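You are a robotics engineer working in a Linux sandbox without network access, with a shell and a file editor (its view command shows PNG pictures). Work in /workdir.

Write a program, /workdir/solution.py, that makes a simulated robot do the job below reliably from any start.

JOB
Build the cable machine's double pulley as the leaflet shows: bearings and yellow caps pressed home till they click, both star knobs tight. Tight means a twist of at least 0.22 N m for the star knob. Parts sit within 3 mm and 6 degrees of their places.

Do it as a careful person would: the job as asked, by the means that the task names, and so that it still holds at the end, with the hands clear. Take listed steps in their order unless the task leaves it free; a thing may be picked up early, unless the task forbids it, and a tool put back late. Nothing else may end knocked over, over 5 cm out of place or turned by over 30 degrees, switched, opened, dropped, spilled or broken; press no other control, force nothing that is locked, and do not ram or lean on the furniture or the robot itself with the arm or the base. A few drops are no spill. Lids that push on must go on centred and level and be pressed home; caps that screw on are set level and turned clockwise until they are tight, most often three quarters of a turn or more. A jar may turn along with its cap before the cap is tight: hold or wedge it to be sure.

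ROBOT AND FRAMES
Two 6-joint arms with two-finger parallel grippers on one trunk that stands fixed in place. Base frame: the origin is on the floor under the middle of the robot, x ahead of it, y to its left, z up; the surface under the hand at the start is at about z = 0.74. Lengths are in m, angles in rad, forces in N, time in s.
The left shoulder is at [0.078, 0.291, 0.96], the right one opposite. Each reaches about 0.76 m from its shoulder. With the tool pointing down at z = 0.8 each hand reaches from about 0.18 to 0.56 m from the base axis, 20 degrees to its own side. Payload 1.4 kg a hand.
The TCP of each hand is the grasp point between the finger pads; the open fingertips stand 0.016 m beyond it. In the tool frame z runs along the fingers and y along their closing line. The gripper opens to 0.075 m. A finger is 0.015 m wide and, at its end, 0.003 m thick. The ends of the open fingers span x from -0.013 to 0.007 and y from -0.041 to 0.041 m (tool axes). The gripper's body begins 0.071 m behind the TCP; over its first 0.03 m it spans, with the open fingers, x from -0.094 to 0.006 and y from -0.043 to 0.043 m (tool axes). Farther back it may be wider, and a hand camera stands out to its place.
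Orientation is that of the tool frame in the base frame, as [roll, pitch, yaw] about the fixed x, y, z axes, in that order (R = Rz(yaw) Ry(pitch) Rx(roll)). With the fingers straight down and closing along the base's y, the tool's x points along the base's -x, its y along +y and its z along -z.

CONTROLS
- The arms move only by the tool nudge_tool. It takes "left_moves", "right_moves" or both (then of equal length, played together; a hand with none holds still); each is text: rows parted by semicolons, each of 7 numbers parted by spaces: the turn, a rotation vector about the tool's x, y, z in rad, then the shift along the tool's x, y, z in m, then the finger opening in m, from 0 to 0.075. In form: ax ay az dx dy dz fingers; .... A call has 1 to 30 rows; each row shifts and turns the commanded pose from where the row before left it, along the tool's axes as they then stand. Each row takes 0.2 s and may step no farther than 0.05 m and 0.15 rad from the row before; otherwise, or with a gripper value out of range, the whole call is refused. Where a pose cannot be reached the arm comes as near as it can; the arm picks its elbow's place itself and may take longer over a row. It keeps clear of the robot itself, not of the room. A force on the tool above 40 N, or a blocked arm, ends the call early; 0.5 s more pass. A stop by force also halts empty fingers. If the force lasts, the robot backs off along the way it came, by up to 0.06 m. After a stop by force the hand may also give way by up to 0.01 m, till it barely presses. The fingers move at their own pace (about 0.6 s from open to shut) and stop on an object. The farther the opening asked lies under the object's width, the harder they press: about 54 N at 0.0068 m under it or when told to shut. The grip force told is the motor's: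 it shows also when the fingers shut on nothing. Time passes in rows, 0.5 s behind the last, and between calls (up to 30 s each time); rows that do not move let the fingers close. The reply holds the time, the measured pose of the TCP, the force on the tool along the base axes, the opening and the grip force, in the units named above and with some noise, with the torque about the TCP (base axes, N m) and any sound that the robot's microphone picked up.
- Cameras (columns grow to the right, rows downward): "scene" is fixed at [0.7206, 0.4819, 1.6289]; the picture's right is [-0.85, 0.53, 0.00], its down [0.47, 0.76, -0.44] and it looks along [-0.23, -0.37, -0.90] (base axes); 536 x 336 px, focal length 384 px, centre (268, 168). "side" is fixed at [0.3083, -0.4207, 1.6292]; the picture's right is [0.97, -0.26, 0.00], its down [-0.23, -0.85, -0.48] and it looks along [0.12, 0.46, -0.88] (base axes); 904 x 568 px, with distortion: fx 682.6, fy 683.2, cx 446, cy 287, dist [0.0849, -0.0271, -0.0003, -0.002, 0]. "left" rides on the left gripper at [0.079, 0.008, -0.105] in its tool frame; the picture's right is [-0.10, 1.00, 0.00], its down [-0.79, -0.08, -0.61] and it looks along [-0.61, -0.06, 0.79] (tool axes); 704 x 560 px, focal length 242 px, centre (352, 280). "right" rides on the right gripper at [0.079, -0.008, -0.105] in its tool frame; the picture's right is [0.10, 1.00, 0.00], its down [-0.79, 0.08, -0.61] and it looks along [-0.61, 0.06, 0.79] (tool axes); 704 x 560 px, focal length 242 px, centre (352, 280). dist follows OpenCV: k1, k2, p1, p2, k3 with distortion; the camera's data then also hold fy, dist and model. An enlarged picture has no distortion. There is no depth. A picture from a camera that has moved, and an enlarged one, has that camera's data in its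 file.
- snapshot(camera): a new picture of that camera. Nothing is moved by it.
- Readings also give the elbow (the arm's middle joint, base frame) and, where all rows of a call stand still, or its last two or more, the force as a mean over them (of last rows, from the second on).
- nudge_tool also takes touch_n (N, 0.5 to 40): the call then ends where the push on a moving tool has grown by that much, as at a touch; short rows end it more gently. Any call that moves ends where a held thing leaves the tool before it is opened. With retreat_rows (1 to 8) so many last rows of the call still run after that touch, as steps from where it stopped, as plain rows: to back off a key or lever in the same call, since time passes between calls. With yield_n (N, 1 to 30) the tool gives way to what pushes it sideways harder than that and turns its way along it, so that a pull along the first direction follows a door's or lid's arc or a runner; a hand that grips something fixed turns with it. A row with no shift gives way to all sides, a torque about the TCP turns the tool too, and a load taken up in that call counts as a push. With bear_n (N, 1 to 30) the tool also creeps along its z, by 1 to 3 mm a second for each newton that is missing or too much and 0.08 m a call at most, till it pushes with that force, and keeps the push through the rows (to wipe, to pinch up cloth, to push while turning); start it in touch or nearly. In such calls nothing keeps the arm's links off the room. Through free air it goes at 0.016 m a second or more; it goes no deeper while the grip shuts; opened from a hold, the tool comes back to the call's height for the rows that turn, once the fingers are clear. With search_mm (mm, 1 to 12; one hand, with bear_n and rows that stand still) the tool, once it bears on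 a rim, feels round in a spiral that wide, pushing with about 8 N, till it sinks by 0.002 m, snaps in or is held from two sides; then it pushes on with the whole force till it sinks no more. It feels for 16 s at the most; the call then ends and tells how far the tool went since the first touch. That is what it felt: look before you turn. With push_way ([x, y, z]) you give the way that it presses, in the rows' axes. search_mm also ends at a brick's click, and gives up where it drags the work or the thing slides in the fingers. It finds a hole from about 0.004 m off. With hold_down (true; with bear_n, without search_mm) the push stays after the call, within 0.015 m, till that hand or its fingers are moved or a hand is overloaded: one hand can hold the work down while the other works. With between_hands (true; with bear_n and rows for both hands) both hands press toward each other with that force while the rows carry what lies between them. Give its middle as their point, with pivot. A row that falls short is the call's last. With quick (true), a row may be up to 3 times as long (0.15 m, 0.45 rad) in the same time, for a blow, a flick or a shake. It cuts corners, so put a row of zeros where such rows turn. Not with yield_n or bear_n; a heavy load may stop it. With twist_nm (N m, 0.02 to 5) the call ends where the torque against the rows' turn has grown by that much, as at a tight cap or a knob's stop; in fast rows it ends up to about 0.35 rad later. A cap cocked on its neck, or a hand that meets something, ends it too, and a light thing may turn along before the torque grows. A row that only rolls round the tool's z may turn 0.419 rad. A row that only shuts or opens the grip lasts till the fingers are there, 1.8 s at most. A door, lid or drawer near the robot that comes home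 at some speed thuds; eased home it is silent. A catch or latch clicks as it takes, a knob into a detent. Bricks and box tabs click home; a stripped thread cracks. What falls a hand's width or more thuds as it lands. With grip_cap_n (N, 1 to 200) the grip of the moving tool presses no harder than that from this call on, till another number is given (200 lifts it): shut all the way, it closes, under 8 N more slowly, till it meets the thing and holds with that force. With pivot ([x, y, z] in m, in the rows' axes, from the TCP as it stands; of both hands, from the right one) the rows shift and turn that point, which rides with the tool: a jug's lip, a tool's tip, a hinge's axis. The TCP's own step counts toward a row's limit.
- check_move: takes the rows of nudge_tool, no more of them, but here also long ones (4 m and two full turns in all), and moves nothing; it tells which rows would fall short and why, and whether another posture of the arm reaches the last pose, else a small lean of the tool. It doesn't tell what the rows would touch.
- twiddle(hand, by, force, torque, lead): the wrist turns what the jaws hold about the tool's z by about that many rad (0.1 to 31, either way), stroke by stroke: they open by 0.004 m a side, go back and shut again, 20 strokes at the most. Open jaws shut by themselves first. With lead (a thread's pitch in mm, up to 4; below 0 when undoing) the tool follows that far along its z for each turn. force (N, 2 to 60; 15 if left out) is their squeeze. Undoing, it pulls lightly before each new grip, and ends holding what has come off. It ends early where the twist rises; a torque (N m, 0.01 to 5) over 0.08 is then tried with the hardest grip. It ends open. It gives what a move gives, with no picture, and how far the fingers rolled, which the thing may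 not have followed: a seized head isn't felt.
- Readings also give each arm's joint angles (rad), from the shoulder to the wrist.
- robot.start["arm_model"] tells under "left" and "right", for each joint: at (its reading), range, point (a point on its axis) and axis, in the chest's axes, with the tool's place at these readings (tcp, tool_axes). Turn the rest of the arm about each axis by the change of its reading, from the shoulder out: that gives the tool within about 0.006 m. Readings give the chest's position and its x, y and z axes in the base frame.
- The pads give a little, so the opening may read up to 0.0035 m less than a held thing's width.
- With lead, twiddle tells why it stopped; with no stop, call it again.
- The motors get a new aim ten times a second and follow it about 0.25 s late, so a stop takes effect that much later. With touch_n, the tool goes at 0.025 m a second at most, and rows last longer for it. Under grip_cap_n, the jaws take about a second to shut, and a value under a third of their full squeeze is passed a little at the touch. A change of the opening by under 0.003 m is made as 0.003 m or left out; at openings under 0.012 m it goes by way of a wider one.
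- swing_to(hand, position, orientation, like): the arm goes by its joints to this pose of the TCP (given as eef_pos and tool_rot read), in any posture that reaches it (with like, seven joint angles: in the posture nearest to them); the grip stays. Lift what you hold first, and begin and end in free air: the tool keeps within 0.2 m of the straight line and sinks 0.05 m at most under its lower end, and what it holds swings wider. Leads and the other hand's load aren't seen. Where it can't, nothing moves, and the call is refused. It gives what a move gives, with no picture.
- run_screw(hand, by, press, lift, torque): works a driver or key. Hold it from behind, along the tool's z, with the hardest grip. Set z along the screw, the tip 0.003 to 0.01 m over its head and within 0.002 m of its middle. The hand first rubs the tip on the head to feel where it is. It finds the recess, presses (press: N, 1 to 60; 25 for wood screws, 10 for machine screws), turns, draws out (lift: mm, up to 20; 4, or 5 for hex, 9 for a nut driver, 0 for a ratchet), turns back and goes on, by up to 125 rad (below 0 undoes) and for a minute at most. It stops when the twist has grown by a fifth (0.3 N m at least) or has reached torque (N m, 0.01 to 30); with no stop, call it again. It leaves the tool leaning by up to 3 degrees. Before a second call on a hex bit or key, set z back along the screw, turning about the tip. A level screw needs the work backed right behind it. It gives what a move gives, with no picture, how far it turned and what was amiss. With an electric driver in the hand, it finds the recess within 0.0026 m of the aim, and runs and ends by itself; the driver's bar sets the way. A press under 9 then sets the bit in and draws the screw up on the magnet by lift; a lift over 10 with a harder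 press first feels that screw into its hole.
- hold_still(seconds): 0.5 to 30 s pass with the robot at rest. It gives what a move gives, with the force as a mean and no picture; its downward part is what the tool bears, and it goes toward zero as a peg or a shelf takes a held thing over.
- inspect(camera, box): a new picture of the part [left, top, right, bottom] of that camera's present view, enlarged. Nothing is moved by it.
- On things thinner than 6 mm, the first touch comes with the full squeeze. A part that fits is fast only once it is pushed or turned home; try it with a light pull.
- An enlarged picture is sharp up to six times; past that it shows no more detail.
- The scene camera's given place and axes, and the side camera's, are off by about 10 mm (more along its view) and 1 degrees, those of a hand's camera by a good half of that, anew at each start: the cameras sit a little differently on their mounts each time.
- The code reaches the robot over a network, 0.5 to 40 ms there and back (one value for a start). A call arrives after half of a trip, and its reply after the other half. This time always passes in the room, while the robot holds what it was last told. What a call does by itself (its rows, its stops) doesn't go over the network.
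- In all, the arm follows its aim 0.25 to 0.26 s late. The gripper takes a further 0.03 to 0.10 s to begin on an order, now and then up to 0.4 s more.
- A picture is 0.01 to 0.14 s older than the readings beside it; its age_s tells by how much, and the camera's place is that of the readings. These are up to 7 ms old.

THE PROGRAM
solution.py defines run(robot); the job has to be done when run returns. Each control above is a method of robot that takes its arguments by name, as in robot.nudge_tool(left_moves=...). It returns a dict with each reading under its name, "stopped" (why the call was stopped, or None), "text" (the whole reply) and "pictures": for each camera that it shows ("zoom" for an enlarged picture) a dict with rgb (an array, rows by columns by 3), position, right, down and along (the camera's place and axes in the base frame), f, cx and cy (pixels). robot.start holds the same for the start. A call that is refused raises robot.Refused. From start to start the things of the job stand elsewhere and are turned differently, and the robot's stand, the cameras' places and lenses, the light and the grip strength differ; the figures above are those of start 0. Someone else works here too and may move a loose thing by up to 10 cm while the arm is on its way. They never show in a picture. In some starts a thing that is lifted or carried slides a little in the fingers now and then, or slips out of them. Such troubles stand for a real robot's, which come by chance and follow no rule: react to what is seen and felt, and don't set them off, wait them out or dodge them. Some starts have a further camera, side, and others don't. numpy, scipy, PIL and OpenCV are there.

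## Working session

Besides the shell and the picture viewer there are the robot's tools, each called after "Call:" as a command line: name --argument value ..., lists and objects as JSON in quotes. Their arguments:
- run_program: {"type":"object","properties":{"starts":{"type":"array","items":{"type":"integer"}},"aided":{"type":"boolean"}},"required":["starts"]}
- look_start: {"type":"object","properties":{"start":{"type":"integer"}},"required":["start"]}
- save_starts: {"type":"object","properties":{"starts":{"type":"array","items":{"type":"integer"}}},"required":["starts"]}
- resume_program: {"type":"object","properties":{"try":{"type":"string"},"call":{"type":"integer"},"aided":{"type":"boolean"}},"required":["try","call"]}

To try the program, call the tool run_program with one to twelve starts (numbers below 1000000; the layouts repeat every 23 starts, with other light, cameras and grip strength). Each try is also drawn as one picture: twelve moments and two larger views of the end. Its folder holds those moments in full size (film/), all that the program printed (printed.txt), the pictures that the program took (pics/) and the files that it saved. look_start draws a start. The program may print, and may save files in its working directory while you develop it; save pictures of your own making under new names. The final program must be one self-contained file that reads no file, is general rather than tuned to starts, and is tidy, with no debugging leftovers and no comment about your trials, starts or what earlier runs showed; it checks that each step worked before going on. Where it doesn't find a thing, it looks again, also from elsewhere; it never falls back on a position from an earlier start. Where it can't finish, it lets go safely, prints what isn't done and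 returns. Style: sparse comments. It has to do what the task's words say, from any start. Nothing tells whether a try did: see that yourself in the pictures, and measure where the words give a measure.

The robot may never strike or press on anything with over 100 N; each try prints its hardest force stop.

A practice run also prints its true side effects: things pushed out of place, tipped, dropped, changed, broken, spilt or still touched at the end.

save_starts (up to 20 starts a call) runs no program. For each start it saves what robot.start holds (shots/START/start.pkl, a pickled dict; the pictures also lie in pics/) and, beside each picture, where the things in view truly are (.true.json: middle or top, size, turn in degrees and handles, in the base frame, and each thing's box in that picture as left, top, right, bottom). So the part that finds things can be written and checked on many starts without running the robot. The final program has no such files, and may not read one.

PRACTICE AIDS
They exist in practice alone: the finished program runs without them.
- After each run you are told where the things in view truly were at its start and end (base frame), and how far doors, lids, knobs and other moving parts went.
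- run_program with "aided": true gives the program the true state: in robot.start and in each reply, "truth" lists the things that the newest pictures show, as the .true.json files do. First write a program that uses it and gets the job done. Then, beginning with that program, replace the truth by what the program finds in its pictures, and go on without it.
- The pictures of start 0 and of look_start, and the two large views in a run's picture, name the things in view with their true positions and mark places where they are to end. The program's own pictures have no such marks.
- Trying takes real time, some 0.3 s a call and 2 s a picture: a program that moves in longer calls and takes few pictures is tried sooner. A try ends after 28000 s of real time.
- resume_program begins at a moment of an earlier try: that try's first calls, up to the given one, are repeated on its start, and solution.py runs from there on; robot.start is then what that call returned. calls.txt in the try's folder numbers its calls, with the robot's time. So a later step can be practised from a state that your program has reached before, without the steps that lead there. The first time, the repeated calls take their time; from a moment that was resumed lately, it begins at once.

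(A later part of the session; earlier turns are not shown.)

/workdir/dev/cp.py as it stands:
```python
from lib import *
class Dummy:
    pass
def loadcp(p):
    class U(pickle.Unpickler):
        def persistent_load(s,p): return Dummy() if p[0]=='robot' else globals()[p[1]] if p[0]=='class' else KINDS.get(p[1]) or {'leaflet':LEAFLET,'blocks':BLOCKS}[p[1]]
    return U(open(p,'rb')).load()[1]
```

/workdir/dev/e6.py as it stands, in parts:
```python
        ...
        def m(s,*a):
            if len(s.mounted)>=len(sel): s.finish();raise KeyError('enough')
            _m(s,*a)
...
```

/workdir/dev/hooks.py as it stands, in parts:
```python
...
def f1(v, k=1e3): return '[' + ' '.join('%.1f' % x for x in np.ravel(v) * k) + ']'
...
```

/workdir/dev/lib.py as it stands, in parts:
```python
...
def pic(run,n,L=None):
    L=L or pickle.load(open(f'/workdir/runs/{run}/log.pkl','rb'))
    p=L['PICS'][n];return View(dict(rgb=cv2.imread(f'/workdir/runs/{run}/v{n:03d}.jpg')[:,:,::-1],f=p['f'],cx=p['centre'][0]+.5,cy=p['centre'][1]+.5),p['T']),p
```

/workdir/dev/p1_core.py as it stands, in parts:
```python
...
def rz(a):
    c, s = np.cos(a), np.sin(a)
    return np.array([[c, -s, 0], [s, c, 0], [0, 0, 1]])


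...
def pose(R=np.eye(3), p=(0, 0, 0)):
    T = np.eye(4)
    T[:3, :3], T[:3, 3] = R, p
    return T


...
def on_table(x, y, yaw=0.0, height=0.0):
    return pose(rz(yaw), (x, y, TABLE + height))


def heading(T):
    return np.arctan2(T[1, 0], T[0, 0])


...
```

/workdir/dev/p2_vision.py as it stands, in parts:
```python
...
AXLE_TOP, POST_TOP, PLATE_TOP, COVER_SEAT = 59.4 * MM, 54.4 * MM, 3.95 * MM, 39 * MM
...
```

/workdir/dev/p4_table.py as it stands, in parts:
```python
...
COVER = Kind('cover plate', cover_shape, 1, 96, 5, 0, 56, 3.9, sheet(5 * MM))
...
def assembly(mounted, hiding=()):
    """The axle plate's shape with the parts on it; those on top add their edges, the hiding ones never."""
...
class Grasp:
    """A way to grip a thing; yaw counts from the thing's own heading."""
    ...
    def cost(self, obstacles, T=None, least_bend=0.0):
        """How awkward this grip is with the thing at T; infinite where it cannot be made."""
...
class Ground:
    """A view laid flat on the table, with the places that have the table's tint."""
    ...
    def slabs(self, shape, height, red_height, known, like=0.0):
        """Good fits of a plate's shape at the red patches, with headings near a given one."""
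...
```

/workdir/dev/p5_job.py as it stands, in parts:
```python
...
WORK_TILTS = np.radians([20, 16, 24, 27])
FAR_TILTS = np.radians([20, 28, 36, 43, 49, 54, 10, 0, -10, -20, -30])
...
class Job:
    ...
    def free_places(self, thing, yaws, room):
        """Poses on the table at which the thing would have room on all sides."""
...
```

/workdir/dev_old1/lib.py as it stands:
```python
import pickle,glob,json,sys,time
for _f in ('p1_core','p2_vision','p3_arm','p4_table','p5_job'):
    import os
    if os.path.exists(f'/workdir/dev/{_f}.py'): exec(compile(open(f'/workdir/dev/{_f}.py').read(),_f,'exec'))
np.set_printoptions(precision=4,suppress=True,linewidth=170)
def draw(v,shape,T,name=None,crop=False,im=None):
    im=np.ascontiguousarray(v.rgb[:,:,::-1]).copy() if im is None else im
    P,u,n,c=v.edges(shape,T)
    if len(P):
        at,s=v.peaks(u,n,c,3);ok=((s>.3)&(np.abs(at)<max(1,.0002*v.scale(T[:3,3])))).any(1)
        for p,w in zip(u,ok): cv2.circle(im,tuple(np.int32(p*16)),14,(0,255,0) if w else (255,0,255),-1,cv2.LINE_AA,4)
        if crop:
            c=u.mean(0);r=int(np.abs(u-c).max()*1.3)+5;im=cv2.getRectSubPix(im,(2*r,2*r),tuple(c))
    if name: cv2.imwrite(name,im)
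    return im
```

```bash
cd /workdir/dev; cat > t10.py <<'E'
from cp import *
j=loadcp('/workdir/runs/022_start14/cp0607.pkl')
c=[t for t in j.loose if t.kind is COVER][0]
print([(t.kind.name,f1(t.T[:2,3])) for t in j.loose])
for T in (c.T,on_table(.653,-.001,-np.pi/2,.014)):
  c.T=T
  obstacles=j.obstacles(c)
  grasps=sum((j.grasps(arm,c,FAR_TILTS)[:4] for arm in j.arms),[])
  print([(round(k,2),g.arm.side,round(np.degrees(g.tilt))) for k,g in grasps])
  places=list(j.free_places(c,np.radians(np.arange(0,180,22.5)),0.03));print(len(places))
  def handy(T): return any(Grasp(arm,c,yaw,WORK_TILTS[0]).cost(obstacles,T)<0.8 for arm in j.arms for yaw in (0,np.pi))
  H=[T for T in places if handy(T)];print('handy',len(H),[(f1(T[:2,3]),round(np.degrees(heading(T)))) for T in H[::10]])
  for k,g in grasps:
    ok=[T for T in places for yaw in (0,np.pi) if g.cost(obstacles,T@pose(rz(yaw)))<9]
    print(g.arm.side,round(np.degrees(g.tilt)),len(ok),sum(handy(T) for T in ok),[(f1(T[:2,3]),round(np.degrees(heading(T)))) for T in ok[::max(1,len(ok)//8)]])
E
python3 t10.py; grep -n "SCREW" ../runs/022_start21/out.txt; awk '/CHECKPOINT 12/,/CHECKPOINT 13/' ../runs/022_start21/out.txt | tail -40 | cut -c1-150
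```

```text
[('star knob', '[351.5 -111.9]'), ('cover plate', '[672.4 -3.1]'), ('cap', '[289.1 -207.1]'), ('cap', '[377.2 -208.3]'), ('star knob', '[515.9 -84.3]'), ('cap', '[600.3 -132.3]')]
[(np.float64(3.77), 'left', 54), (np.float64(3.47), 'right', 54)]
2377
handy 1925 [('[240.0 175.0]', 90), ('[265.0 225.0]', 90), ('[290.0 -400.0]', 112), ('[290.0 250.0]', 68), ('[290.0 325.0]', 90), ('[315.0 -450.0]', 135), ('[315.0 -375.0]', 112), ('[315.0 225.0]', 45), ('[315.0 275.0]', 68), ('[315.0 325.0]', 68), ('[315.0 375.0]', 68), ('[340.0 -475.0]', 135), ('[340.0 -425.0]', 158), ('[340.0 -375.0]', 68), ('[340.0 -350.0]', 135), ('[340.0 200.0]', 135), ('[340.0 250.0]', 45), ('[340.0 275.0]', 112), ('[340.0 325.0]', 23), ('[340.0 350.0]', 90), ('[340.0 375.0]', 158), ('[340.0 450.0]', 23), ('[365.0 -475.0]', 135), ('[365.0 -425.0]', 0), ('[365.0 -400.0]', 45), ('[365.0 -375.0]', 90), ('[365.0 -350.0]', 135), ('[365.0 150.0]', 158), ('[365.0 225.0]', 45), ('[365.0 250.0]', 90), ('[365.0 275.0]', 135), ('[365.0 325.0]', 0), ('[365.0 350.0]', 45), ('[365.0 375.0]', 90), ('[365.0 400.0]', 135), ('[365.0 450.0]', 45), ('[365.0 500.0]', 90), ('[390.0 -475.0]', 158), ('[390.0 -425.0]', 23), ('[390.0 -400.0]', 68), ('[390.0 -375.0]', 112), ('[390.0 -350.0]', 158), ('[390.0 -275.0]', 0), ('[390.0 200.0]', 112), ('[390.0 225.0]', 158), ('[390.0 275.0]', 23), ('[390.0 300.0]', 68), ('[390.0 325.0]', 112), ('[390.0 350.0]', 158), ('[390.0 400.0]', 23), ('[390.0 425.0]', 68), ('[390.0 450.0]', 112), ('[390.0 475.0]', 158), ('[390.0 525.0]', 23), ('[415.0 -475.0]', 135), ('[415.0 -425.0]', 0), ('[415.0 -400.0]', 45), ('[415.0 -375.0]', 90), ('[415.0 -350.0]', 135), ('[415.0 -300.0]', 68), ('[415.0 175.0]', 0), ('[415.0 200.0]', 158), ('[415.0 250.0]', 23), ('[415.0 275.0]', 68), ('[415.0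 300.0]', 112), ('[415.0 325.0]', 158), ('[415.0 375.0]', 23), ('[415.0 400.0]', 68), ('[415.0 425.0]', 112), ('[415.0 450.0]', 158), ('[415.0 500.0]', 23), ('[415.0 550.0]', 0), ('[440.0 -450.0]', 23), ('[440.0 -425.0]', 90), ('[440.0 -400.0]', 135), ('[440.0 -350.0]', 0), ('[440.0 -325.0]', 45), ('[440.0 -275.0]', 0), ('[440.0 50.0]', 68), ('[440.0 125.0]', 90), ('[440.0 175.0]', 112), ('[440.0 200.0]', 158), ('[440.0 250.0]', 23), ('[440.0 275.0]', 68), ('[440.0 300.0]', 112), ('[440.0 325.0]', 158), ('[440.0 375.0]', 23), ('[440.0 400.0]', 68), ('[440.0 425.0]', 112), ('[440.0 450.0]', 158), ('[440.0 500.0]', 23), ('[440.0 550.0]', 0), ('[465.0 -425.0]', 90), ('[465.0 -375.0]', 45), ('[465.0 -350.0]', 90), ('[465.0 -325.0]', 135), ('[465.0 -275.0]', 45), ('[465.0 -225.0]', 90), ('[465.0 25.0]', 23), ('[465.0 75.0]', 135), ('[465.0 150.0]', 0), ('[465.0 175.0]', 90), ('[465.0 200.0]', 135), ('[465.0 250.0]', 0), ('[465.0 275.0]', 45), ('[465.0 300.0]', 90), ('[465.0 325.0]', 135), ('[465.0 375.0]', 0), ('[465.0 400.0]', 45), ('[465.0 425.0]', 90), ('[465.0 450.0]', 135), ('[465.0 500.0]', 0), ('[465.0 525.0]', 158), ('[490.0 -400.0]', 0), ('[490.0 -375.0]', 158), ('[490.0 -325.0]', 23), ('[490.0 -300.0]', 68), ('[490.0 -275.0]', 112), ('[490.0 -225.0]', 135), ('[490.0 25.0]', 158), ('[490.0 75.0]', 68), ('[490.0 100.0]', 112), ('[490.0 125.0]', 158), ('[490.0 175.0]', 23), ('[490.0 200.0]', 68), ('[490.0 225.0]', 112), ('[490.0 250.0]', 158), ('[490.0 300.0]', 23), ('[490.0 325.0]', 68), ('[490.0 350.0]', 112), ('[490.0 375.0]', 158), ('[490.0 425.0]', 90), ('[490.0 475.0]', 68), ('[490.0 525.0]', 23), ('[515.0 -375.0]', 23), ('[515.0 -350.0]', 135), ('[515.0 -300.0]', 0), ('[515.0 -275.0]', 45), ('[515.0 -250.0]', 90), ('[515.0 -200.0]', 0), ('[515.0 25.0]', 158), ('[515.0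 75.0]', 112), ('[515.0 100.0]', 158), ('[515.0 150.0]', 23), ('[515.0 175.0]', 68), ('[515.0 200.0]', 112), ('[515.0 225.0]', 158), ('[515.0 275.0]', 23), ('[515.0 300.0]', 68), ('[515.0 325.0]', 112), ('[515.0 350.0]', 158), ('[515.0 400.0]', 135), ('[515.0 450.0]', 135), ('[515.0 550.0]', 0), ('[540.0 -350.0]', 45), ('[540.0 -325.0]', 135), ('[540.0 -275.0]', 0), ('[540.0 -250.0]', 68), ('[540.0 -200.0]', 158), ('[540.0 75.0]', 112), ('[540.0 125.0]', 0), ('[540.0 150.0]', 68), ('[540.0 175.0]', 112), ('[540.0 200.0]', 158), ('[540.0 250.0]', 23), ('[540.0 275.0]', 68), ('[540.0 300.0]', 112), ('[540.0 325.0]', 158), ('[540.0 375.0]', 23), ('[540.0 500.0]', 45), ('[565.0 -350.0]', 45), ('[565.0 -300.0]', 0), ('[565.0 -275.0]', 68), ('[565.0 -225.0]', 23), ('[565.0 100.0]', 0), ('[565.0 150.0]', 0), ('[565.0 175.0]', 135), ('[565.0 225.0]', 45), ('[565.0 250.0]', 90), ('[565.0 275.0]', 158), ('[565.0 325.0]', 45), ('[565.0 350.0]', 135), ('[590.0 -400.0]', 0), ('[590.0 -325.0]', 23), ('[590.0 -275.0]', 23), ('[590.0 -225.0]', 23), ('[590.0 175.0]', 0), ('[590.0 225.0]', 45), ('[590.0 275.0]', 45), ('[590.0 325.0]', 45), ('[590.0 375.0]', 135), ('[615.0 250.0]', 0), ('[615.0 325.0]', 158)]
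left 54 0 0 []
right 54 0 0 []
[(np.float64(2.5), 'left', 49), (np.float64(2.92), 'left', 54), (np.float64(2.5), 'right', 49), (np.float64(2.94), 'right', 54)]
2377
handy 1925 [('[240.0 175.0]', 90), ('[265.0 225.0]', 90), ('[290.0 -400.0]', 112), ('[290.0 250.0]', 68), ('[290.0 325.0]', 90), ('[315.0 -450.0]', 135), ('[315.0 -375.0]', 112), ('[315.0 225.0]', 45), ('[315.0 275.0]', 68), ('[315.0 325.0]', 68), ('[315.0 375.0]', 68), ('[340.0 -475.0]', 135), ('[340.0 -425.0]', 158), ('[340.0 -375.0]', 68), ('[340.0 -350.0]', 135), ('[340.0 200.0]', 135), ('[340.0 250.0]', 45), ('[340.0 275.0]', 112), ('[340.0 325.0]', 23), ('[340.0 350.0]', 90), ('[340.0 375.0]', 158), ('[340.0 450.0]', 23), ('[365.0 -475.0]', 135), ('[365.0 -425.0]', 0), ('[365.0 -400.0]', 45), ('[365.0 -375.0]', 90), ('[365.0 -350.0]', 135), ('[365.0 150.0]', 158), ('[365.0 225.0]', 45), ('[365.0 250.0]', 90), ('[365.0 275.0]', 135), ('[365.0 325.0]', 0), ('[365.0 350.0]', 45), ('[365.0 375.0]', 90), ('[365.0 400.0]', 135), ('[365.0 450.0]', 45), ('[365.0 500.0]', 90), ('[390.0 -475.0]', 158), ('[390.0 -425.0]', 23), ('[390.0 -400.0]', 68), ('[390.0 -375.0]', 112), ('[390.0 -350.0]', 158), ('[390.0 -275.0]', 0), ('[390.0 200.0]', 112), ('[390.0 225.0]', 158), ('[390.0 275.0]', 23), ('[390.0 300.0]', 68), ('[390.0 325.0]', 112), ('[390.0 350.0]', 158), ('[390.0 400.0]', 23), ('[390.0 425.0]', 68), ('[390.0 450.0]', 112), ('[390.0 475.0]', 158), ('[390.0 525.0]', 23), ('[415.0 -475.0]', 135), ('[415.0 -425.0]', 0), ('[415.0 -400.0]', 45), ('[415.0 -375.0]', 90), ('[415.0 -350.0]', 135), ('[415.0 -300.0]', 68), ('[415.0 175.0]', 0), ('[415.0 200.0]', 158), ('[415.0 250.0]', 23), ('[415.0 275.0]', 68), ('[415.0 300.0]', 112), ('[415.0 325.0]', 158), ('[415.0 375.0]', 23), ('[415.0 400.0]', 68), ('[415.0 425.0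]', 112), ('[415.0 450.0]', 158), ('[415.0 500.0]', 23), ('[415.0 550.0]', 0), ('[440.0 -450.0]', 23), ('[440.0 -425.0]', 90), ('[440.0 -400.0]', 135), ('[440.0 -350.0]', 0), ('[440.0 -325.0]', 45), ('[440.0 -275.0]', 0), ('[440.0 50.0]', 68), ('[440.0 125.0]', 90), ('[440.0 175.0]', 112), ('[440.0 200.0]', 158), ('[440.0 250.0]', 23), ('[440.0 275.0]', 68), ('[440.0 300.0]', 112), ('[440.0 325.0]', 158), ('[440.0 375.0]', 23), ('[440.0 400.0]', 68), ('[440.0 425.0]', 112), ('[440.0 450.0]', 158), ('[440.0 500.0]', 23), ('[440.0 550.0]', 0), ('[465.0 -425.0]', 90), ('[465.0 -375.0]', 45), ('[465.0 -350.0]', 90), ('[465.0 -325.0]', 135), ('[465.0 -275.0]', 45), ('[465.0 -225.0]', 90), ('[465.0 25.0]', 23), ('[465.0 75.0]', 135), ('[465.0 150.0]', 0), ('[465.0 175.0]', 90), ('[465.0 200.0]', 135), ('[465.0 250.0]', 0), ('[465.0 275.0]', 45), ('[465.0 300.0]', 90), ('[465.0 325.0]', 135), ('[465.0 375.0]', 0), ('[465.0 400.0]', 45), ('[465.0 425.0]', 90), ('[465.0 450.0]', 135), ('[465.0 500.0]', 0), ('[465.0 525.0]', 158), ('[490.0 -400.0]', 0), ('[490.0 -375.0]', 158), ('[490.0 -325.0]', 23), ('[490.0 -300.0]', 68), ('[490.0 -275.0]', 112), ('[490.0 -225.0]', 135), ('[490.0 25.0]', 158), ('[490.0 75.0]', 68), ('[490.0 100.0]', 112), ('[490.0 125.0]', 158), ('[490.0 175.0]', 23), ('[490.0 200.0]', 68), ('[490.0 225.0]', 112), ('[490.0 250.0]', 158), ('[490.0 300.0]', 23), ('[490.0 325.0]', 68), ('[490.0 350.0]', 112), ('[490.0 375.0]', 158), ('[490.0 425.0]', 90), ('[490.0 475.0]', 68), ('[490.0 525.0]', 23), ('[515.0 -375.0]', 23), ('[515.0 -350.0]', 135), ('[515.0 -300.0]', 0), ('[515.0 -275.0]', 45), ('[515.0 -250.0]', 90), ('[515.0 -200.0]', 0), ('[515.0 25.0]', 158), ('[515.0 75.0]', 112), ('[515.0 100.0]', 158), ('[515.0 150.0]', 23), ('[515.0 175.0]', 68), ('[515.0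 200.0]', 112), ('[515.0 225.0]', 158), ('[515.0 275.0]', 23), ('[515.0 300.0]', 68), ('[515.0 325.0]', 112), ('[515.0 350.0]', 158), ('[515.0 400.0]', 135), ('[515.0 450.0]', 135), ('[515.0 550.0]', 0), ('[540.0 -350.0]', 45), ('[540.0 -325.0]', 135), ('[540.0 -275.0]', 0), ('[540.0 -250.0]', 68), ('[540.0 -200.0]', 158), ('[540.0 75.0]', 112), ('[540.0 125.0]', 0), ('[540.0 150.0]', 68), ('[540.0 175.0]', 112), ('[540.0 200.0]', 158), ('[540.0 250.0]', 23), ('[540.0 275.0]', 68), ('[540.0 300.0]', 112), ('[540.0 325.0]', 158), ('[540.0 375.0]', 23), ('[540.0 500.0]', 45), ('[565.0 -350.0]', 45), ('[565.0 -300.0]', 0), ('[565.0 -275.0]', 68), ('[565.0 -225.0]', 23), ('[565.0 100.0]', 0), ('[565.0 150.0]', 0), ('[565.0 175.0]', 135), ('[565.0 225.0]', 45), ('[565.0 250.0]', 90), ('[565.0 275.0]', 158), ('[565.0 325.0]', 45), ('[565.0 350.0]', 135), ('[590.0 -400.0]', 0), ('[590.0 -325.0]', 23), ('[590.0 -275.0]', 23), ('[590.0 -225.0]', 23), ('[590.0 175.0]', 0), ('[590.0 225.0]', 45), ('[590.0 275.0]', 45), ('[590.0 325.0]', 45), ('[590.0 375.0]', 135), ('[615.0 250.0]', 0), ('[615.0 325.0]', 158)]
left 49 1306 1079 [('[265.0 -325.0]', 0), ('[365.0 425.0]', 0), ('[415.0 325.0]', 112), ('[440.0 475.0]', 112), ('[490.0 75.0]', 68), ('[515.0 150.0]', 90), ('[540.0 250.0]', 68), ('[590.0 50.0]', 23), ('[615.0 350.0]', 158)]
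left 54 0 0 []
right 49 834 698 [('[265.0 -425.0]', 0), ('[365.0 -450.0]', 68), ('[390.0 200.0]', 112), ('[440.0 -425.0]', 158), ('[465.0 -250.0]', 68), ('[490.0 150.0]', 90), ('[540.0 -350.0]', 0), ('[565.0 0.0]', 0), ('[615.0 75.0]', 112)]
right 54 0 0 []
412:704/139 SCREW right [ 20.     -47.4175 132.5825]
486:829/149 SCREW left [  20.     -132.3734   57.6266]
613:1011/165 SCREW left [   6.     -152.7791   37.2209]
931/155 mounted star knob q 0.85 n 85 [0.0 0.2 0.3] [3.3 6.4 1000.0]
932/155 at [0.7 3.6 14.6]
934/155 grip w 38.1 f 53
935/155   twist 0.197 of 0.200: 0.02 [-0.07  0.03  0.11  2.5  -1.8   9.5 ] [0.9 -0.5 -0.6]
936/155   twist 0.194 of 0.200: 0.01 [ 0.03 -0.06  0.1   3.3  -3.4  10.3 ] [-1.1 -0.3 -0.6]
937/155   twist 0.196 of 0.200: 0.04 [ 0.14  0.04  0.13  2.1  -2.6   9.4 ] [-1.2 -0.4 -0.6]
938/155   twist 0.198 of 0.200: 0.00 [ 0.12 -0.08  0.09  2.   -2.9   9.5 ] [-1.4 -0.3 -0.8]
939/155   twist 0.194 of 0.200: 0.01 [ 0.01 -0.13  0.1   2.3  -3.1   9.2 ] [-1.6 -0.2 -0.7]
940/155   twist 0.197 of 0.200: 0.01 [ 0.08 -0.06  0.1   3.5  -2.7   9.5 ] [-1.9 -0.1 -0.8]
941/155   twist 0.196 of 0.200: -0.01 [ 0.01 -0.24  0.08  0.6  -0.7  11.2 ] [-2.1 -0.2 -1.3]
942/155   twist 0.202 of 0.200: -0.02 [ 0.17 -0.12  0.07 -4.2   1.7  12.5 ] [-2.3 -0.5 -1.7]
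943/155   twist 0.201 of 0.200: 0.01 [ 0.08 -0.28  0.1  -4.2   0.9  13.3 ] [-2.4 -0.1 -1.9]
944/155   twist 0.202 of 0.200: 0.00 [ 0.12 -0.16  0.09 -4.6   0.7  12.2 ] [-2.6 -0.0 -1.8]
945/155   twist 0.196 of 0.200: 0.00 [ 0.1  -0.26  0.09 -4.8   2.3  13.  ] [-2.6 0.0 -1.9]
946/155   twist 0.199 of 0.200: -0.03 [ 0.09 -0.15  0.06 -4.7   1.3  12.9 ] [-2.6 0.1 -2.0]
947/155   twist 0.205 of 0.200: -0.06 [-0.01 -0.53  0.03 -6.5   2.4  12.4 ] [-2.6 0.4 -2.2]
948/155   twist 0.204 of 0.200: -0.02 [-0.33 -0.48  0.07 -6.3   3.3  12.7 ] [-1.7 0.6 -2.2]
949/155   twist 0.203 of 0.200: -0.06 [-0.28 -0.53  0.03 -6.3   3.8  12.  ] [-0.8 0.8 -2.2]
950/155   twist 0.183 of 0.179: 0.00 [-0.28 -0.52  0.09 -6.    3.3  12.1 ] [-1.0 1.0 -2.1]
955/156 plate left q 0.76 n 156 [-0.9 0.3 -3.4 -1.2 0.2 0.0]
955/156 mounted star knob q 0.84 n 84 [0.0 0.2 -0.5] [3.6 8.2 1000.0]
959/156 at [-2.1 -2.8 13.2]
961/156 grip w 38.1 f 53
962/156   twist 0.201 of 0.200: 0.02 [-0.05  0.16  0.11  5.2  -1.7   9.4 ] [0.3 -1.1 -1.4]
963/156   twist 0.204 of 0.200: -0.01 [ 0.26  0.1   0.08  3.7  -3.8  10.2 ] [-0.6 -0.8 -1.7]
964/156   twist 0.204 of 0.200: 0.02 [ 0.34  0.17  0.11  3.5  -4.3  10.1 ] [-1.1 -0.8 -1.8]
965/156   twist 0.196 of 0.200: -0.01 [ 0.14  0.06  0.08  3.   -3.3  10.8 ] [-1.2 -0.7 -1.8]
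966/156   twist 0.198 of 0.200: 0.03 [ 0.08 -0.13  0.12  3.2  -3.1  10.2 ] [-1.3 -0.5 -1.8]
967/156   twist 0.202 of 0.200: 0.03 [ 0.29  0.06  0.12  3.4  -3.2   9.4 ] [-1.5 -0.4 -1.8]
968/156   twist 0.204 of 0.200: 0.01 [ 0.24 -0.25  0.1   0.3  -2.4  13.5 ] [-1.7 -0.6 -2.5]
969/156   twist 0.203 of 0.200: -0.02 [ 0.06 -0.08  0.07 -1.1  -0.6  13.4 ] [-1.1 -0.4 -4.9]
970/156   twist 0.202 of 0.200: 0.04 [-0.13 -0.43  0.13 -5.2   2.9  13.  ] [-1.7 0.0 -5.1]
971/156   twist 0.198 of 0.200: 0.06 [-0.04 -0.39  0.15 -5.6   2.   13.  ] [-2.5 0.3 -5.4]
972/156   twist 0.191 of 0.200: 0.17 [-0.11 -0.7   0.26 -8.1   1.7  12.8 ] [-2.8 1.0 -5.4]
973/156   twist 0.094 of 0.110: 0.26 [-0.35 -0.73  0.35 -4.2   2.4  21.1 ] [-2.5 0.7 -5.7]
974/156   twist 0.089 of 0.110: 0.33 [-0.34 -0.75  0.42 -6.3   3.3  22.4 ] [-2.1 1.1 -5.9]
975/156   twist 0.080 of 0.110: 0.39 [-0.35 -0.81  0.48 -6.6   3.1  22.2 ] [-1.8 1.7 -5.8]
979/157 plate left q 0.65 n 247 [0.4 -3.4 -105.6 -3.8 -0.8 -1.5]
979/157 mounted star knob q 0.82 n 94 [-0.0 0.0 -0.5] [-3.4 1.3 1000.0]
979/157 CHECKPOINT 13 sim 1618 real 2664 cpu 72
```

```bash
cd /workdir; sed -n 412,492p runs/022_start21/out.txt | cut -c1-170 | grep -v " at \[\|grip w"; grep -c . runs/022_start21/out.txt; for s in 12 15 16 17 18 20 21; do echo "== $s"; grep "FAILED\|CRASH\|blocked\|   ! [^h]\|thud" runs/022_start$s/out.txt | cut -c1-220 | head; done
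```

```text
704/139 SCREW right [ 20.     -47.4175 132.5825]
708/140 plate right q 0.75 n 99 [-0.8 -0.2 0.3 0.1 0.0 -0.4]
708/140 mounted star knob q 0.87 n 97 [0.0 -0.8 8.3] [-3.5 1.5 1000.0]
715/140 short [-0.3]
718/140   twist 0.597 of 0.600: 0.00 [0.   0.13 0.09 5.2  4.2  4.  ] [-1.2 -1.1 8.8]
719/140   twist 0.595 of 0.600: 0.00 [ 0.14  0.09  0.09 -3.8  -5.2   4.3 ] [-1.0 -3.0 6.5]
720/140   twist 0.607 of 0.600: 0.00 [ 0.51 -0.18  0.09 -5.   -7.1   4.7 ] [-1.1 -3.9 6.2]
721/140   twist 0.575 of 0.565: -0.02 [ 0.72 -0.3   0.07 -7.2  -9.9   5.2 ] [-0.7 -3.0 6.2]
726/141 plate right q 0.71 n 172 [0.0 1.6 -8.0 3.9 -1.0 0.4]
726/141 mounted star knob q 0.92 n 103 [0.4 -0.4 7.5] [-10.3 5.6 999.9]
731/141   twist 0.585 of 0.600: -0.02 [ 0.2  -0.18  0.07  3.7   5.3   3.4 ] [-2.9 -3.5 7.6]
732/141   twist 0.590 of 0.600: -0.01 [ 0.13 -0.1   0.07  5.1   2.7   3.  ] [-3.1 -3.0 7.7]
733/141   twist 0.593 of 0.600: 0.02 [ 0.11 -0.04  0.11 -3.3  -3.6   5.6 ] [-2.1 -4.1 5.5]
734/141   twist 0.600 of 0.600: 0.00 [ 0.65 -0.12  0.09 -5.4  -8.6   4.9 ] [-1.5 -5.1 5.1]
735/141   twist 0.603 of 0.600: -0.03 [ 0.74 -0.32  0.06 -6.8  -8.4   3.3 ] [-2.1 -6.3 5.0]
736/141   twist 0.159 of 0.157: 0.01 [ 0.11 -0.29  0.1  -2.5  -2.2   4.1 ] [-1.4 -4.1 5.4]
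741/142 plate right q 0.75 n 187 [-0.6 0.2 -41.0 1.2 0.2 -0.3]
741/142 mounted star knob q 0.89 n 101 [0.4 -0.4 6.8] [-12.4 6.0 999.9]
746/142   twist 0.584 of 0.600: 0.00 [ 0.12 -0.17  0.09  5.1   3.6   3.5 ] [-2.9 -4.8 6.8]
747/142   twist 0.593 of 0.600: 0.03 [ 0.1  -0.06  0.12  4.1   2.8   3.9 ] [-3.7 -5.0 6.9]
748/142   twist 0.594 of 0.600: 0.03 [ 0.24 -0.03  0.12 -5.2  -6.2   4.9 ] [-2.9 -6.7 4.6]
749/142   twist 0.602 of 0.600: 0.04 [ 0.56  0.07  0.13 -4.3  -7.8   5.3 ] [-2.6 -7.7 4.4]
750/142   twist 0.610 of 0.600: -0.03 [  0.89  -0.41   0.06  -7.2  -10.     4.3 ] [-4.4 -8.4 4.4]
751/142   twist 0.153 of 0.144: 0.00 [ 0.19 -0.38  0.09 -6.3  -7.4   4.  ] [-2.4 -4.8 4.1]
756/143 plate right q 0.76 n 188 [1.8 -1.2 -58.3 -0.6 1.2 0.2]
756/143 mounted star knob q 0.88 n 100 [0.4 -0.4 6.1] [-11.8 3.9 999.9]
763/143   twist 0.581 of 0.600: -0.01 [ 0.18 -0.25  0.08  4.7   3.8   3.9 ] [-2.5 -5.6 6.5]
764/143   twist 0.599 of 0.600: -0.01 [-0.16  0.14  0.08  5.4   3.7   3.1 ] [-3.0 -5.6 6.5]
765/143   twist 0.599 of 0.600: 0.01 [ 0.19  0.09  0.1  -4.9  -5.6   5.4 ] [-2.0 -7.0 4.1]
766/143   twist 0.605 of 0.600: 0.02 [ 0.56  0.14  0.11 -5.   -8.1   4.8 ] [-1.6 -8.2 3.7]
767/143   twist 0.602 of 0.600: 0.00 [ 0.74 -0.45  0.09 -7.9  -8.6   4.7 ] [-5.8 -9.4 3.7]
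768/143   twist 0.126 of 0.122: 0.05 [ 0.17 -0.39  0.14 -6.2  -7.4   4.1 ] [-5.0 -6.6 3.5]
773/144 plate right q 0.78 n 186 [0.8 -1.5 -123.2 -1.8 1.4 -0.0]
773/144 mounted star knob q 0.92 n 104 [0.4 -0.3 5.4] [-14.4 3.4 999.9]
779/144   twist 0.577 of 0.600: 0.05 [ 0.24 -0.26  0.14  5.2   4.4   3.1 ] [-2.2 -8.1 5.9]
780/144   twist 0.594 of 0.600: 0.02 [ 0.1  -0.07  0.11  4.    1.8   3.  ] [-3.7 -8.1 5.9]
781/144   twist 0.595 of 0.600: 0.00 [ 0.33 -0.01  0.09 -4.4  -7.4   4.6 ] [-2.1 -8.7 3.5]
782/144   twist 0.607 of 0.600: 0.02 [ 0.81 -0.11  0.11 -5.6  -9.7   5.4 ] [-0.6 -9.4 3.0]
783/144   twist 0.607 of 0.600: -0.04 [ 0.54 -0.06  0.05 -5.9  -8.4   3.8 ] [-3.1 -7.8 2.9]
784/144   twist 0.147 of 0.140: -0.02 [ 0.05 -0.01  0.07 -5.9  -6.8   3.8 ] [-1.7 -2.6 2.9]
789/145 plate right q 0.79 n 197 [-1.2 -1.1 -79.2 -1.5 2.4 -0.2]
789/145 mounted star knob q 0.88 n 99 [0.5 -0.3 4.7] [-14.6 6.4 999.9]
797/145   twist 0.577 of 0.600: -0.04 [ 0.27 -0.26  0.05  4.3   4.    3.5 ] [-0.7 -9.2 4.8]
798/145   twist 0.586 of 0.600: 0.01 [ 0.07 -0.25  0.1   4.1   4.5   4.1 ] [-2.4 -10.6 5.1]
799/145   twist 0.587 of 0.600: 0.02 [ 0.05 -0.1   0.11 -4.6  -4.9   5.  ] [-1.0 -11.9 2.3]
800/145   twist 0.607 of 0.600: 0.01 [  0.75  -0.03   0.1   -7.3  -10.4    5.4 ] [0.0 -13.1 1.8]
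801/145   twist 0.611 of 0.600: 0.03 [  0.84  -0.48   0.12  -6.2  -11.     4.2 ] [-3.0 -8.6 1.6]
802/145   twist 0.146 of 0.141: 0.00 [ 0.21 -0.2   0.09 -5.3  -7.    4.  ] [-2.9 -2.8 1.9]
807/146 plate right q 0.77 n 189 [0.4 -1.4 -100.9 -2.9 4.1 0.3]
807/146 mounted star knob q 0.88 n 99 [0.6 -0.3 4.0] [-16.7 6.4 999.8]
807/146 FAILED the right arm does not reach ['mount', 'screw', 'trim', 'poised', 'need']
820/147    slab [409.4 34.5] r 0.27 q 0.67 n 305
820/147    slab [393.5 -0.1] r 0.23 q 0.29 n 133
823/148 plate left q 0.75 n 301 [8.5 -4.9 0.9 -0.9 0.0 2.4]
823/148    cand cap [644.2 -97.3] r 0.69 q 0.68 n 63
823/148    cand cap [561.6 -176.8] r 0.56 q 0.62 n 57
823/148    cand cap [453.4 -315.1] r 0.52 q 0.59 n 54
823/148    cand star knob [287.2 -38.5] r 0.51 q 0.77 n 84
823/148 SURVEY 0 {}
823/148 CHECKPOINT 12 sim 1326 real 1887 cpu 68
829/149 plate right q 0.77 n 150 [-8.8 1.6 -25.5 -0.6 -3.4 0.1]
829/149 mounted star knob q 0.89 n 104 [-0.1 -0.4 3.7] [-4.5 -4.7 1000.0]
829/149 SCREW left [  20.     -132.3734   57.6266]
835/150 plate left q 0.81 n 216 [2.9 5.3 13.2 -0.3 1.2 -1.3]
835/150 mounted star knob q 0.83 n 93 [-0.0 -0.0 3.6] [6.5 3.0 1000.0]
839/150 short [-1.1]
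842/150   twist 0.597 of 0.600: 0.00 [ 0.06  0.03  0.14  3.4  -3.9   2.  ] [-0.6 0.4 3.3]
855
== 12
356/75 blocked [3.3 -0.0 0.3]
578/118 blocked [2.4 -2.5 -1.4]
594/120 blocked [5.4 -0.5 -1.3]
609/122 blocked [3.5 0.2 -0.6]
625/124 blocked [1.2 -2.5 -1.4]
647/126 blocked [4.3 1.0 -0.9]
964/155 FAILED the axle plate is not seen ['mount', 'thread', 'see_plate']
== 15
== 16
279/57 blocked [-0.5 -0.5 -2.1]
== 17
== 18
285/62 FAILED the bearing is not where it was ['mount', 'fetch', 'pick', 'measure', 'see_thing']
== 20
506/108    ! stopped in row 27 (left hand): the held thing left the tool; the commanded pose is now the measured one
506/108 FAILED stopped in row 27 (left hand): the held thing left the tool; the commanded pose is now the measured one ['mount', 'fetch', 'bring', 'carry', 'put_down', 'travel', 'cross', 'follow', '_logged', 'play']
== 21
417/84 FAILED the spacer is not between the fingers ['mount', 'fetch', 'bring', 'carry', 'pick', 'grip']
807/146 FAILED the right arm does not reach ['mount', 'screw', 'trim', 'poised', 'need']
```

```bash
cd /workdir; grep "stations\|PUT axle" runs/022_start{12,21,17}/out.txt | cut -c1-200; awk -F/ '$1>=555 && $1<=668' runs/022_start12/out.txt | cut -c1-150; awk -F/ '$1>=950 && $1<=990' runs/022_start12/out.txt | cut -c1-150
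```

```text
runs/022_start12/out.txt:30/8 stations 2134 [np.float64(5.28), np.float64(5.35), np.float64(5.38), np.float64(5.59), np.float64(5.6)] now inf
runs/022_start12/out.txt:41/10 PUT axle plate [440.0 0.0 740.0] -1.5707963267948968
runs/022_start21/out.txt:30/8 stations 1526 [np.float64(7.22), np.float64(7.33), np.float64(7.45), np.float64(7.45), np.float64(8.12)] now inf
runs/022_start21/out.txt:43/10 PUT axle plate [440.0 0.0 740.0] -1.5707963267948968
runs/022_start17/out.txt:26/6 stations 2577 [np.float64(6.95), np.float64(7.09), np.float64(7.14), np.float64(7.14), np.float64(7.14)] now inf
runs/022_start17/out.txt:46/8 PUT axle plate [390.0 0.0 740.0] 1.0471975511965976
555/114 thing cover plate q 0.98 n 238 [0.7 -3.6 2.8 -0.3 1.6 0.1] [492.7 226.1 741.1]
557/114 short [0.5]
557/114 at [-3.8 0.0 0.5]
559/114 grip w 55.9 f 57
561/115 load cover plate q 0.91 n 205 [0.0 -0.7 -0.2 -0.6 -0.0 0.2] w 55.9
561/115 THREAD cover plate 0.0 cost 0.29 yaw 0 [2.2 -0.0 18.3] [-340.4 1.0 -940.3]
564/116 plate left q 0.71 n 132 [0.5 -3.5 5.7 13.2 0.2 3.3]
565/117 load cover plate q 0.85 n 191 [1.6 0.1 -1.7 0.0 -0.0 -0.1] w 55.9
568/118 plate left q 0.68 n 133 [-2.0 0.4 -2.3 -2.9 -2.6 -1.2]
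574/118 aligned [0.0 0.0 -0.4] [0.0 0.1 -0.0 3.6] [0.5 0.6 2.1]
575/118 dipped [0.2 -0.5 -1.1]
576/118 felt [-0.2 -1.6 -1.4] [-1.8  0.9 -1.7]
577/118 felt [0.2 -3.0 -1.4] [-3.9  2.7 -4.2]
578/118 felt [2.4 -2.5 -1.4] [-2.3  1.6 -2.8]
578/118 blocked [2.4 -2.5 -1.4]
580/119 load cover plate q 0.86 n 197 [-3.7 19.5 1.9 -0.1 0.0 0.1] w 55.9
583/120 plate left q 0.73 n 145 [-0.0 -0.4 -2.3 -1.7 -0.4 0.0]
590/120 aligned [1.5 0.0 -0.4] [-0.1 0.3 -0.9 0.5] [2.4 0.9 3.0]
591/120 dipped [2.3 -0.4 -0.8]
592/120 felt [2.0 -1.3 -1.2] [-1.2 -0.3 -2.2]
593/120 felt [3.2 -1.9 -1.3] [-2.5  2.2 -3.1]
594/120 felt [5.4 -0.5 -1.3] [-1.1 -0.7 -2.6]
594/120 blocked [5.4 -0.5 -1.3]
596/121 load cover plate q 0.84 n 199 [-0.8 30.2 0.2 0.0 -0.0 0.1] w 55.9
599/122 plate left q 0.77 n 152 [0.2 0.2 0.0 -1.9 0.2 -0.6]
605/122 aligned [0.0 0.0 -0.4] [-0.0 -0.3 -0.7 -1.4] [0.3 0.8 2.8]
606/122 dipped [-0.6 0.3 -0.4]
607/122 felt [-0.3 -0.8 -0.6] [-0.2  0.4 -2.8]
608/122 felt [0.7 -1.0 -0.6] [-0.2 -0.9 -3.1]
609/122 felt [3.5 0.2 -0.6] [-0.4  0.3 -2.8]
609/122 blocked [3.5 0.2 -0.6]
611/123 load cover plate q 0.88 n 210 [-2.7 27.7 1.1 0.0 -0.0 0.0] w 55.9
614/124 plate left q 0.77 n 151 [0.3 -0.4 -2.9 -1.9 -0.6 0.5]
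621/124 aligned [-1.5 0.0 -0.4] [-0.0 -0.1 -0.8 1.1] [-1.0 0.8 2.9]
622/124 dipped [-1.9 0.3 -0.8]
623/124 felt [-1.6 -0.1 -1.0] [-1.8  0.  -3. ]
624/124 felt [-0.4 -1.6 -1.1] [ 0.8 -0.1 -3. ]
625/124 felt [1.2 -2.5 -1.4] [-2.5  1.8 -2.4]
625/124 blocked [1.2 -2.5 -1.4]
627/125 load cover plate q 0.90 n 215 [3.3 12.5 -1.7 0.2 0.0 -0.1] w 55.9
630/126 plate left q 0.81 n 156 [0.1 0.1 -1.4 -1.3 -0.7 -0.2]
643/126 aligned [0.0 1.8 -0.4] [0.0 0.2 -1.2 0.8] [0.8 2.7 3.3]
644/126 dipped [-0.0 1.5 -0.6]
645/126 felt [-0.0 1.8 -0.8] [-2.3  2.8 -3.1]
646/126 felt [0.8 0.7 -0.8] [ 0.7 -0.7 -1.2]
647/126 felt [4.3 1.0 -0.9] [ 1.  -0.1 -2.8]
647/126 blocked [4.3 1.0 -0.9]
649/127 load cover plate q 0.90 n 218 [0.2 11.8 -0.2 0.1 0.0 -0.1] w 55.9
652/128 plate left q 0.80 n 155 [0.3 -0.3 -0.5 -0.8 0.1 -0.2]
659/128 aligned [0.0 -1.8 -0.4] [0.1 -0.1 1.0 1.5] [0.2 -1.6 1.1]
660/128 dipped [-0.3 -1.6 -0.4]
661/128 felt [-1.1 -4.1 -5.2] [-0.4 -0.1 -4.5]
662/128 sunk [-1.1 -1.7 7.1] [-1.7  1.3 -3.5]
663/128 sunk [-0.9 -1.3 -0.3] [-0.2  0.4 -1.8]
667/129 plate left q 0.84 n 179 [3.6 1.3 1.2 -2.6 1.0 -1.0]
667/129 mounted cover plate q 0.98 n 176 [0.1 0.7 0.9] [-0.3 -2.5 1000.0]
667/129 CHECKPOINT 12 sim 1064 real 1606 cpu 40
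667/129 PICK star knob left yaw -55 tilt 20 [340.4 4.7 740.0]
953/152 thing star knob q 0.73 n 82 [-0.9 0.6 36.9 17.4 6.0 -3.1] [367.5 -304.9 736.9]
955/153 thing star knob q 0.85 n 96 [-1.6 -0.3 -1.5 0.1 0.0 2.3] [367.5 -304.9 739.2]
958/153 short [0.2]
958/153 at [-4.0 -0.2 12.7]
960/153 grip w 38.0 f 57
962/154 load star knob q 0.73 n 83 [10.3 1.9 -1.7 0.3 -0.2 -1.4] w 38.0
962/154 THREAD star knob 0.041 cost 0.29 yaw 180 [6.5 -0.2 28.3] [-338.8 10.2 -940.8]
964/155 plate right q 0.55 n 179 [-1.2 3.3 -14.9 -18.9 0.2 -3.0]
964/155 FAILED the axle plate is not seen ['mount', 'thread', 'see_plate']
965/155 PUT star knob [365.0 -50.0 740.0] 1.5828717145620235
968/155 down [362.7 -50.0 740.6] w 38.0
983/156    slab [443.0 -3.0] r 0.21 q 0.22 n 96
983/156    slab [442.7 -43.6] r 0.19 q 0.12 n 59
983/156    slab [730.6 -72.7] r 0.16 q 0.27 n 74
983/156    slab [721.4 46.1] r 0.12 q 0.27 n 93
986/157 plate right q 0.66 n 306 [-1.2 -5.0 -21.1 -16.1 -2.5 -3.6]
986/157    cand cap [512.5 -190.9] r 0.54 q 0.70 n 64
986/157    cand cap [392.5 -111.4] r 0.54 q 0.63 n 59
986/157    cand cap [374.1 -158.8] r 0.52 q 0.67 n 62
986/157    cand star knob [355.8 -50.0] r 0.60 q 0.72 n 79
986/157    cand star knob [712.0 65.5] r 0.31 q 0.46 n 52
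986/157 SURVEY 0 {}
986/157 CHECKPOINT 13 sim 1641 real 2959 cpu 62
989/158 plate right q 0.65 n 183 [-1.5 6.8 10.4 -3.4 2.7 0.3]
989/158 mounted star knob q 0.28 n 31 [-0.1 0.0 2.5] [0.3 4.8 1000.0]
989/158 PICK star knob right yaw 30 tilt 27 [362.7 -50.0 740.0]
```

```bash
cd /workdir/dev; cat > t11.py <<'E'
from lib import *
for r in sorted(glob.glob('/workdir/runs/02[012]_start*')):
    run=os.path.basename(r);v,_=pic(run,0);g=Ground(v)
    P=g.slabs(assembly([]),0,PLATE_TOP,[]);C=g.slabs(cover_shape,.014,.019,[])
    print(run,'plate',[(f1(m.T[:2,3]),round(m.quality,2)) for m in P],'cover',[(f1(m.T[:2,3]),round(m.quality,2)) for m in C],flush=True)
E
python3 t11.py | sed 's/np.float64//g'
```

```text
020_start0 plate [('[418.6 79.4]', (0.76))] cover [('[655.6 124.1]', (0.67)), ('[421.2 85.7]', (0.48))]
020_start1 plate [('[305.4 150.4]', (0.79))] cover [('[663.1 106.0]', (0.95)), ('[305.9 150.5]', (0.69))]
020_start11 plate [] cover []
020_start25 plate [('[656.8 86.1]', (0.45)), ('[494.2 65.2]', (0.61))] cover [('[651.0 84.1]', (0.65)), ('[490.6 61.8]', (0.51))]
020_start26 plate [('[386.0 176.2]', (0.7))] cover [('[632.6 87.7]', (0.75)), ('[387.0 175.4]', (0.77))]
020_start27 plate [('[505.4 113.5]', (0.55))] cover [('[508.7 112.9]', (0.77)), ('[595.0 63.5]', (0.48))]
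020_start30 plate [('[563.7 55.2]', (0.71))] cover [('[688.8 150.5]', (0.53)), ('[558.7 57.4]', (0.63))]
020_start31 plate [] cover []
020_start33 plate [('[528.9 240.9]', (0.51))] cover []
020_start5 plate [('[345.4 340.7]', (0.72))] cover [('[529.0 458.7]', (0.52)), ('[345.5 335.5]', (0.69))]
020_start6 plate [('[450.2 64.5]', (0.69))] cover [('[668.8 172.4]', (0.56)), ('[448.0 64.8]', (0.48))]
020_start9 plate [('[349.2 127.6]', (0.74))] cover [('[640.9 240.4]', (0.86)), ('[348.3 126.8]', (0.57))]
021_start24 plate [('[306.6 153.0]', (0.78))] cover [('[661.8 106.3]', (0.94)), ('[307.1 152.6]', (0.59))]
021_start32 plate [('[338.1 124.0]', (0.82))] cover [('[628.7 238.9]', (0.97)), ('[337.3 125.6]', (0.77))]
021_start54 plate [] cover []
021_start56 plate [('[534.6 244.6]', (0.8))] cover [('[660.5 221.6]', (0.96)), ('[534.4 244.0]', (0.54))]
022_start12 plate [('[500.2 100.3]', (0.79))] cover [('[632.1 76.3]', (0.68)), ('[502.6 100.0]', (0.53))]
022_start13 plate [('[498.9 78.3]', (0.62))] cover [('[609.0 13.0]', (0.86)), ('[500.8 78.6]', (0.47))]
022_start14 plate [] cover []
022_start15 plate [('[514.9 -31.9]', (0.73))] cover [('[621.2 52.5]', (0.71)), ('[510.0 -34.9]', (0.53))]
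022_start16 plate [('[467.6 -97.7]', (0.8))] cover [('[588.9 -7.1]', (0.64)), ('[462.8 -97.3]', (0.48))]
022_start17 plate [('[620.4 72.6]', (0.46)), ('[527.5 49.3]', (0.86))] cover [('[621.3 72.8]', (0.66)), ('[529.2 48.8]', (0.63))]
022_start18 plate [('[527.3 176.8]', (0.71))] cover [('[668.4 34.0]', (0.55))]
022_start19 plate [('[591.1 115.2]', (0.54)), ('[490.1 80.3]', (0.51))] cover [('[592.1 115.8]', (0.7))]
022_start20 plate [('[357.1 147.9]', (0.87))] cover [('[361.4 150.0]', (0.56)), ('[605.8 98.3]', (0.47))]
022_start21 plate [('[501.2 59.8]', (0.73))] cover [('[608.5 72.2]', (0.79)), ('[499.0 61.4]', (0.53))]
022_start22 plate [('[555.6 61.3]', (0.69))] cover [('[698.0 98.8]', (0.53)), ('[551.3 61.7]', (0.59))]
```

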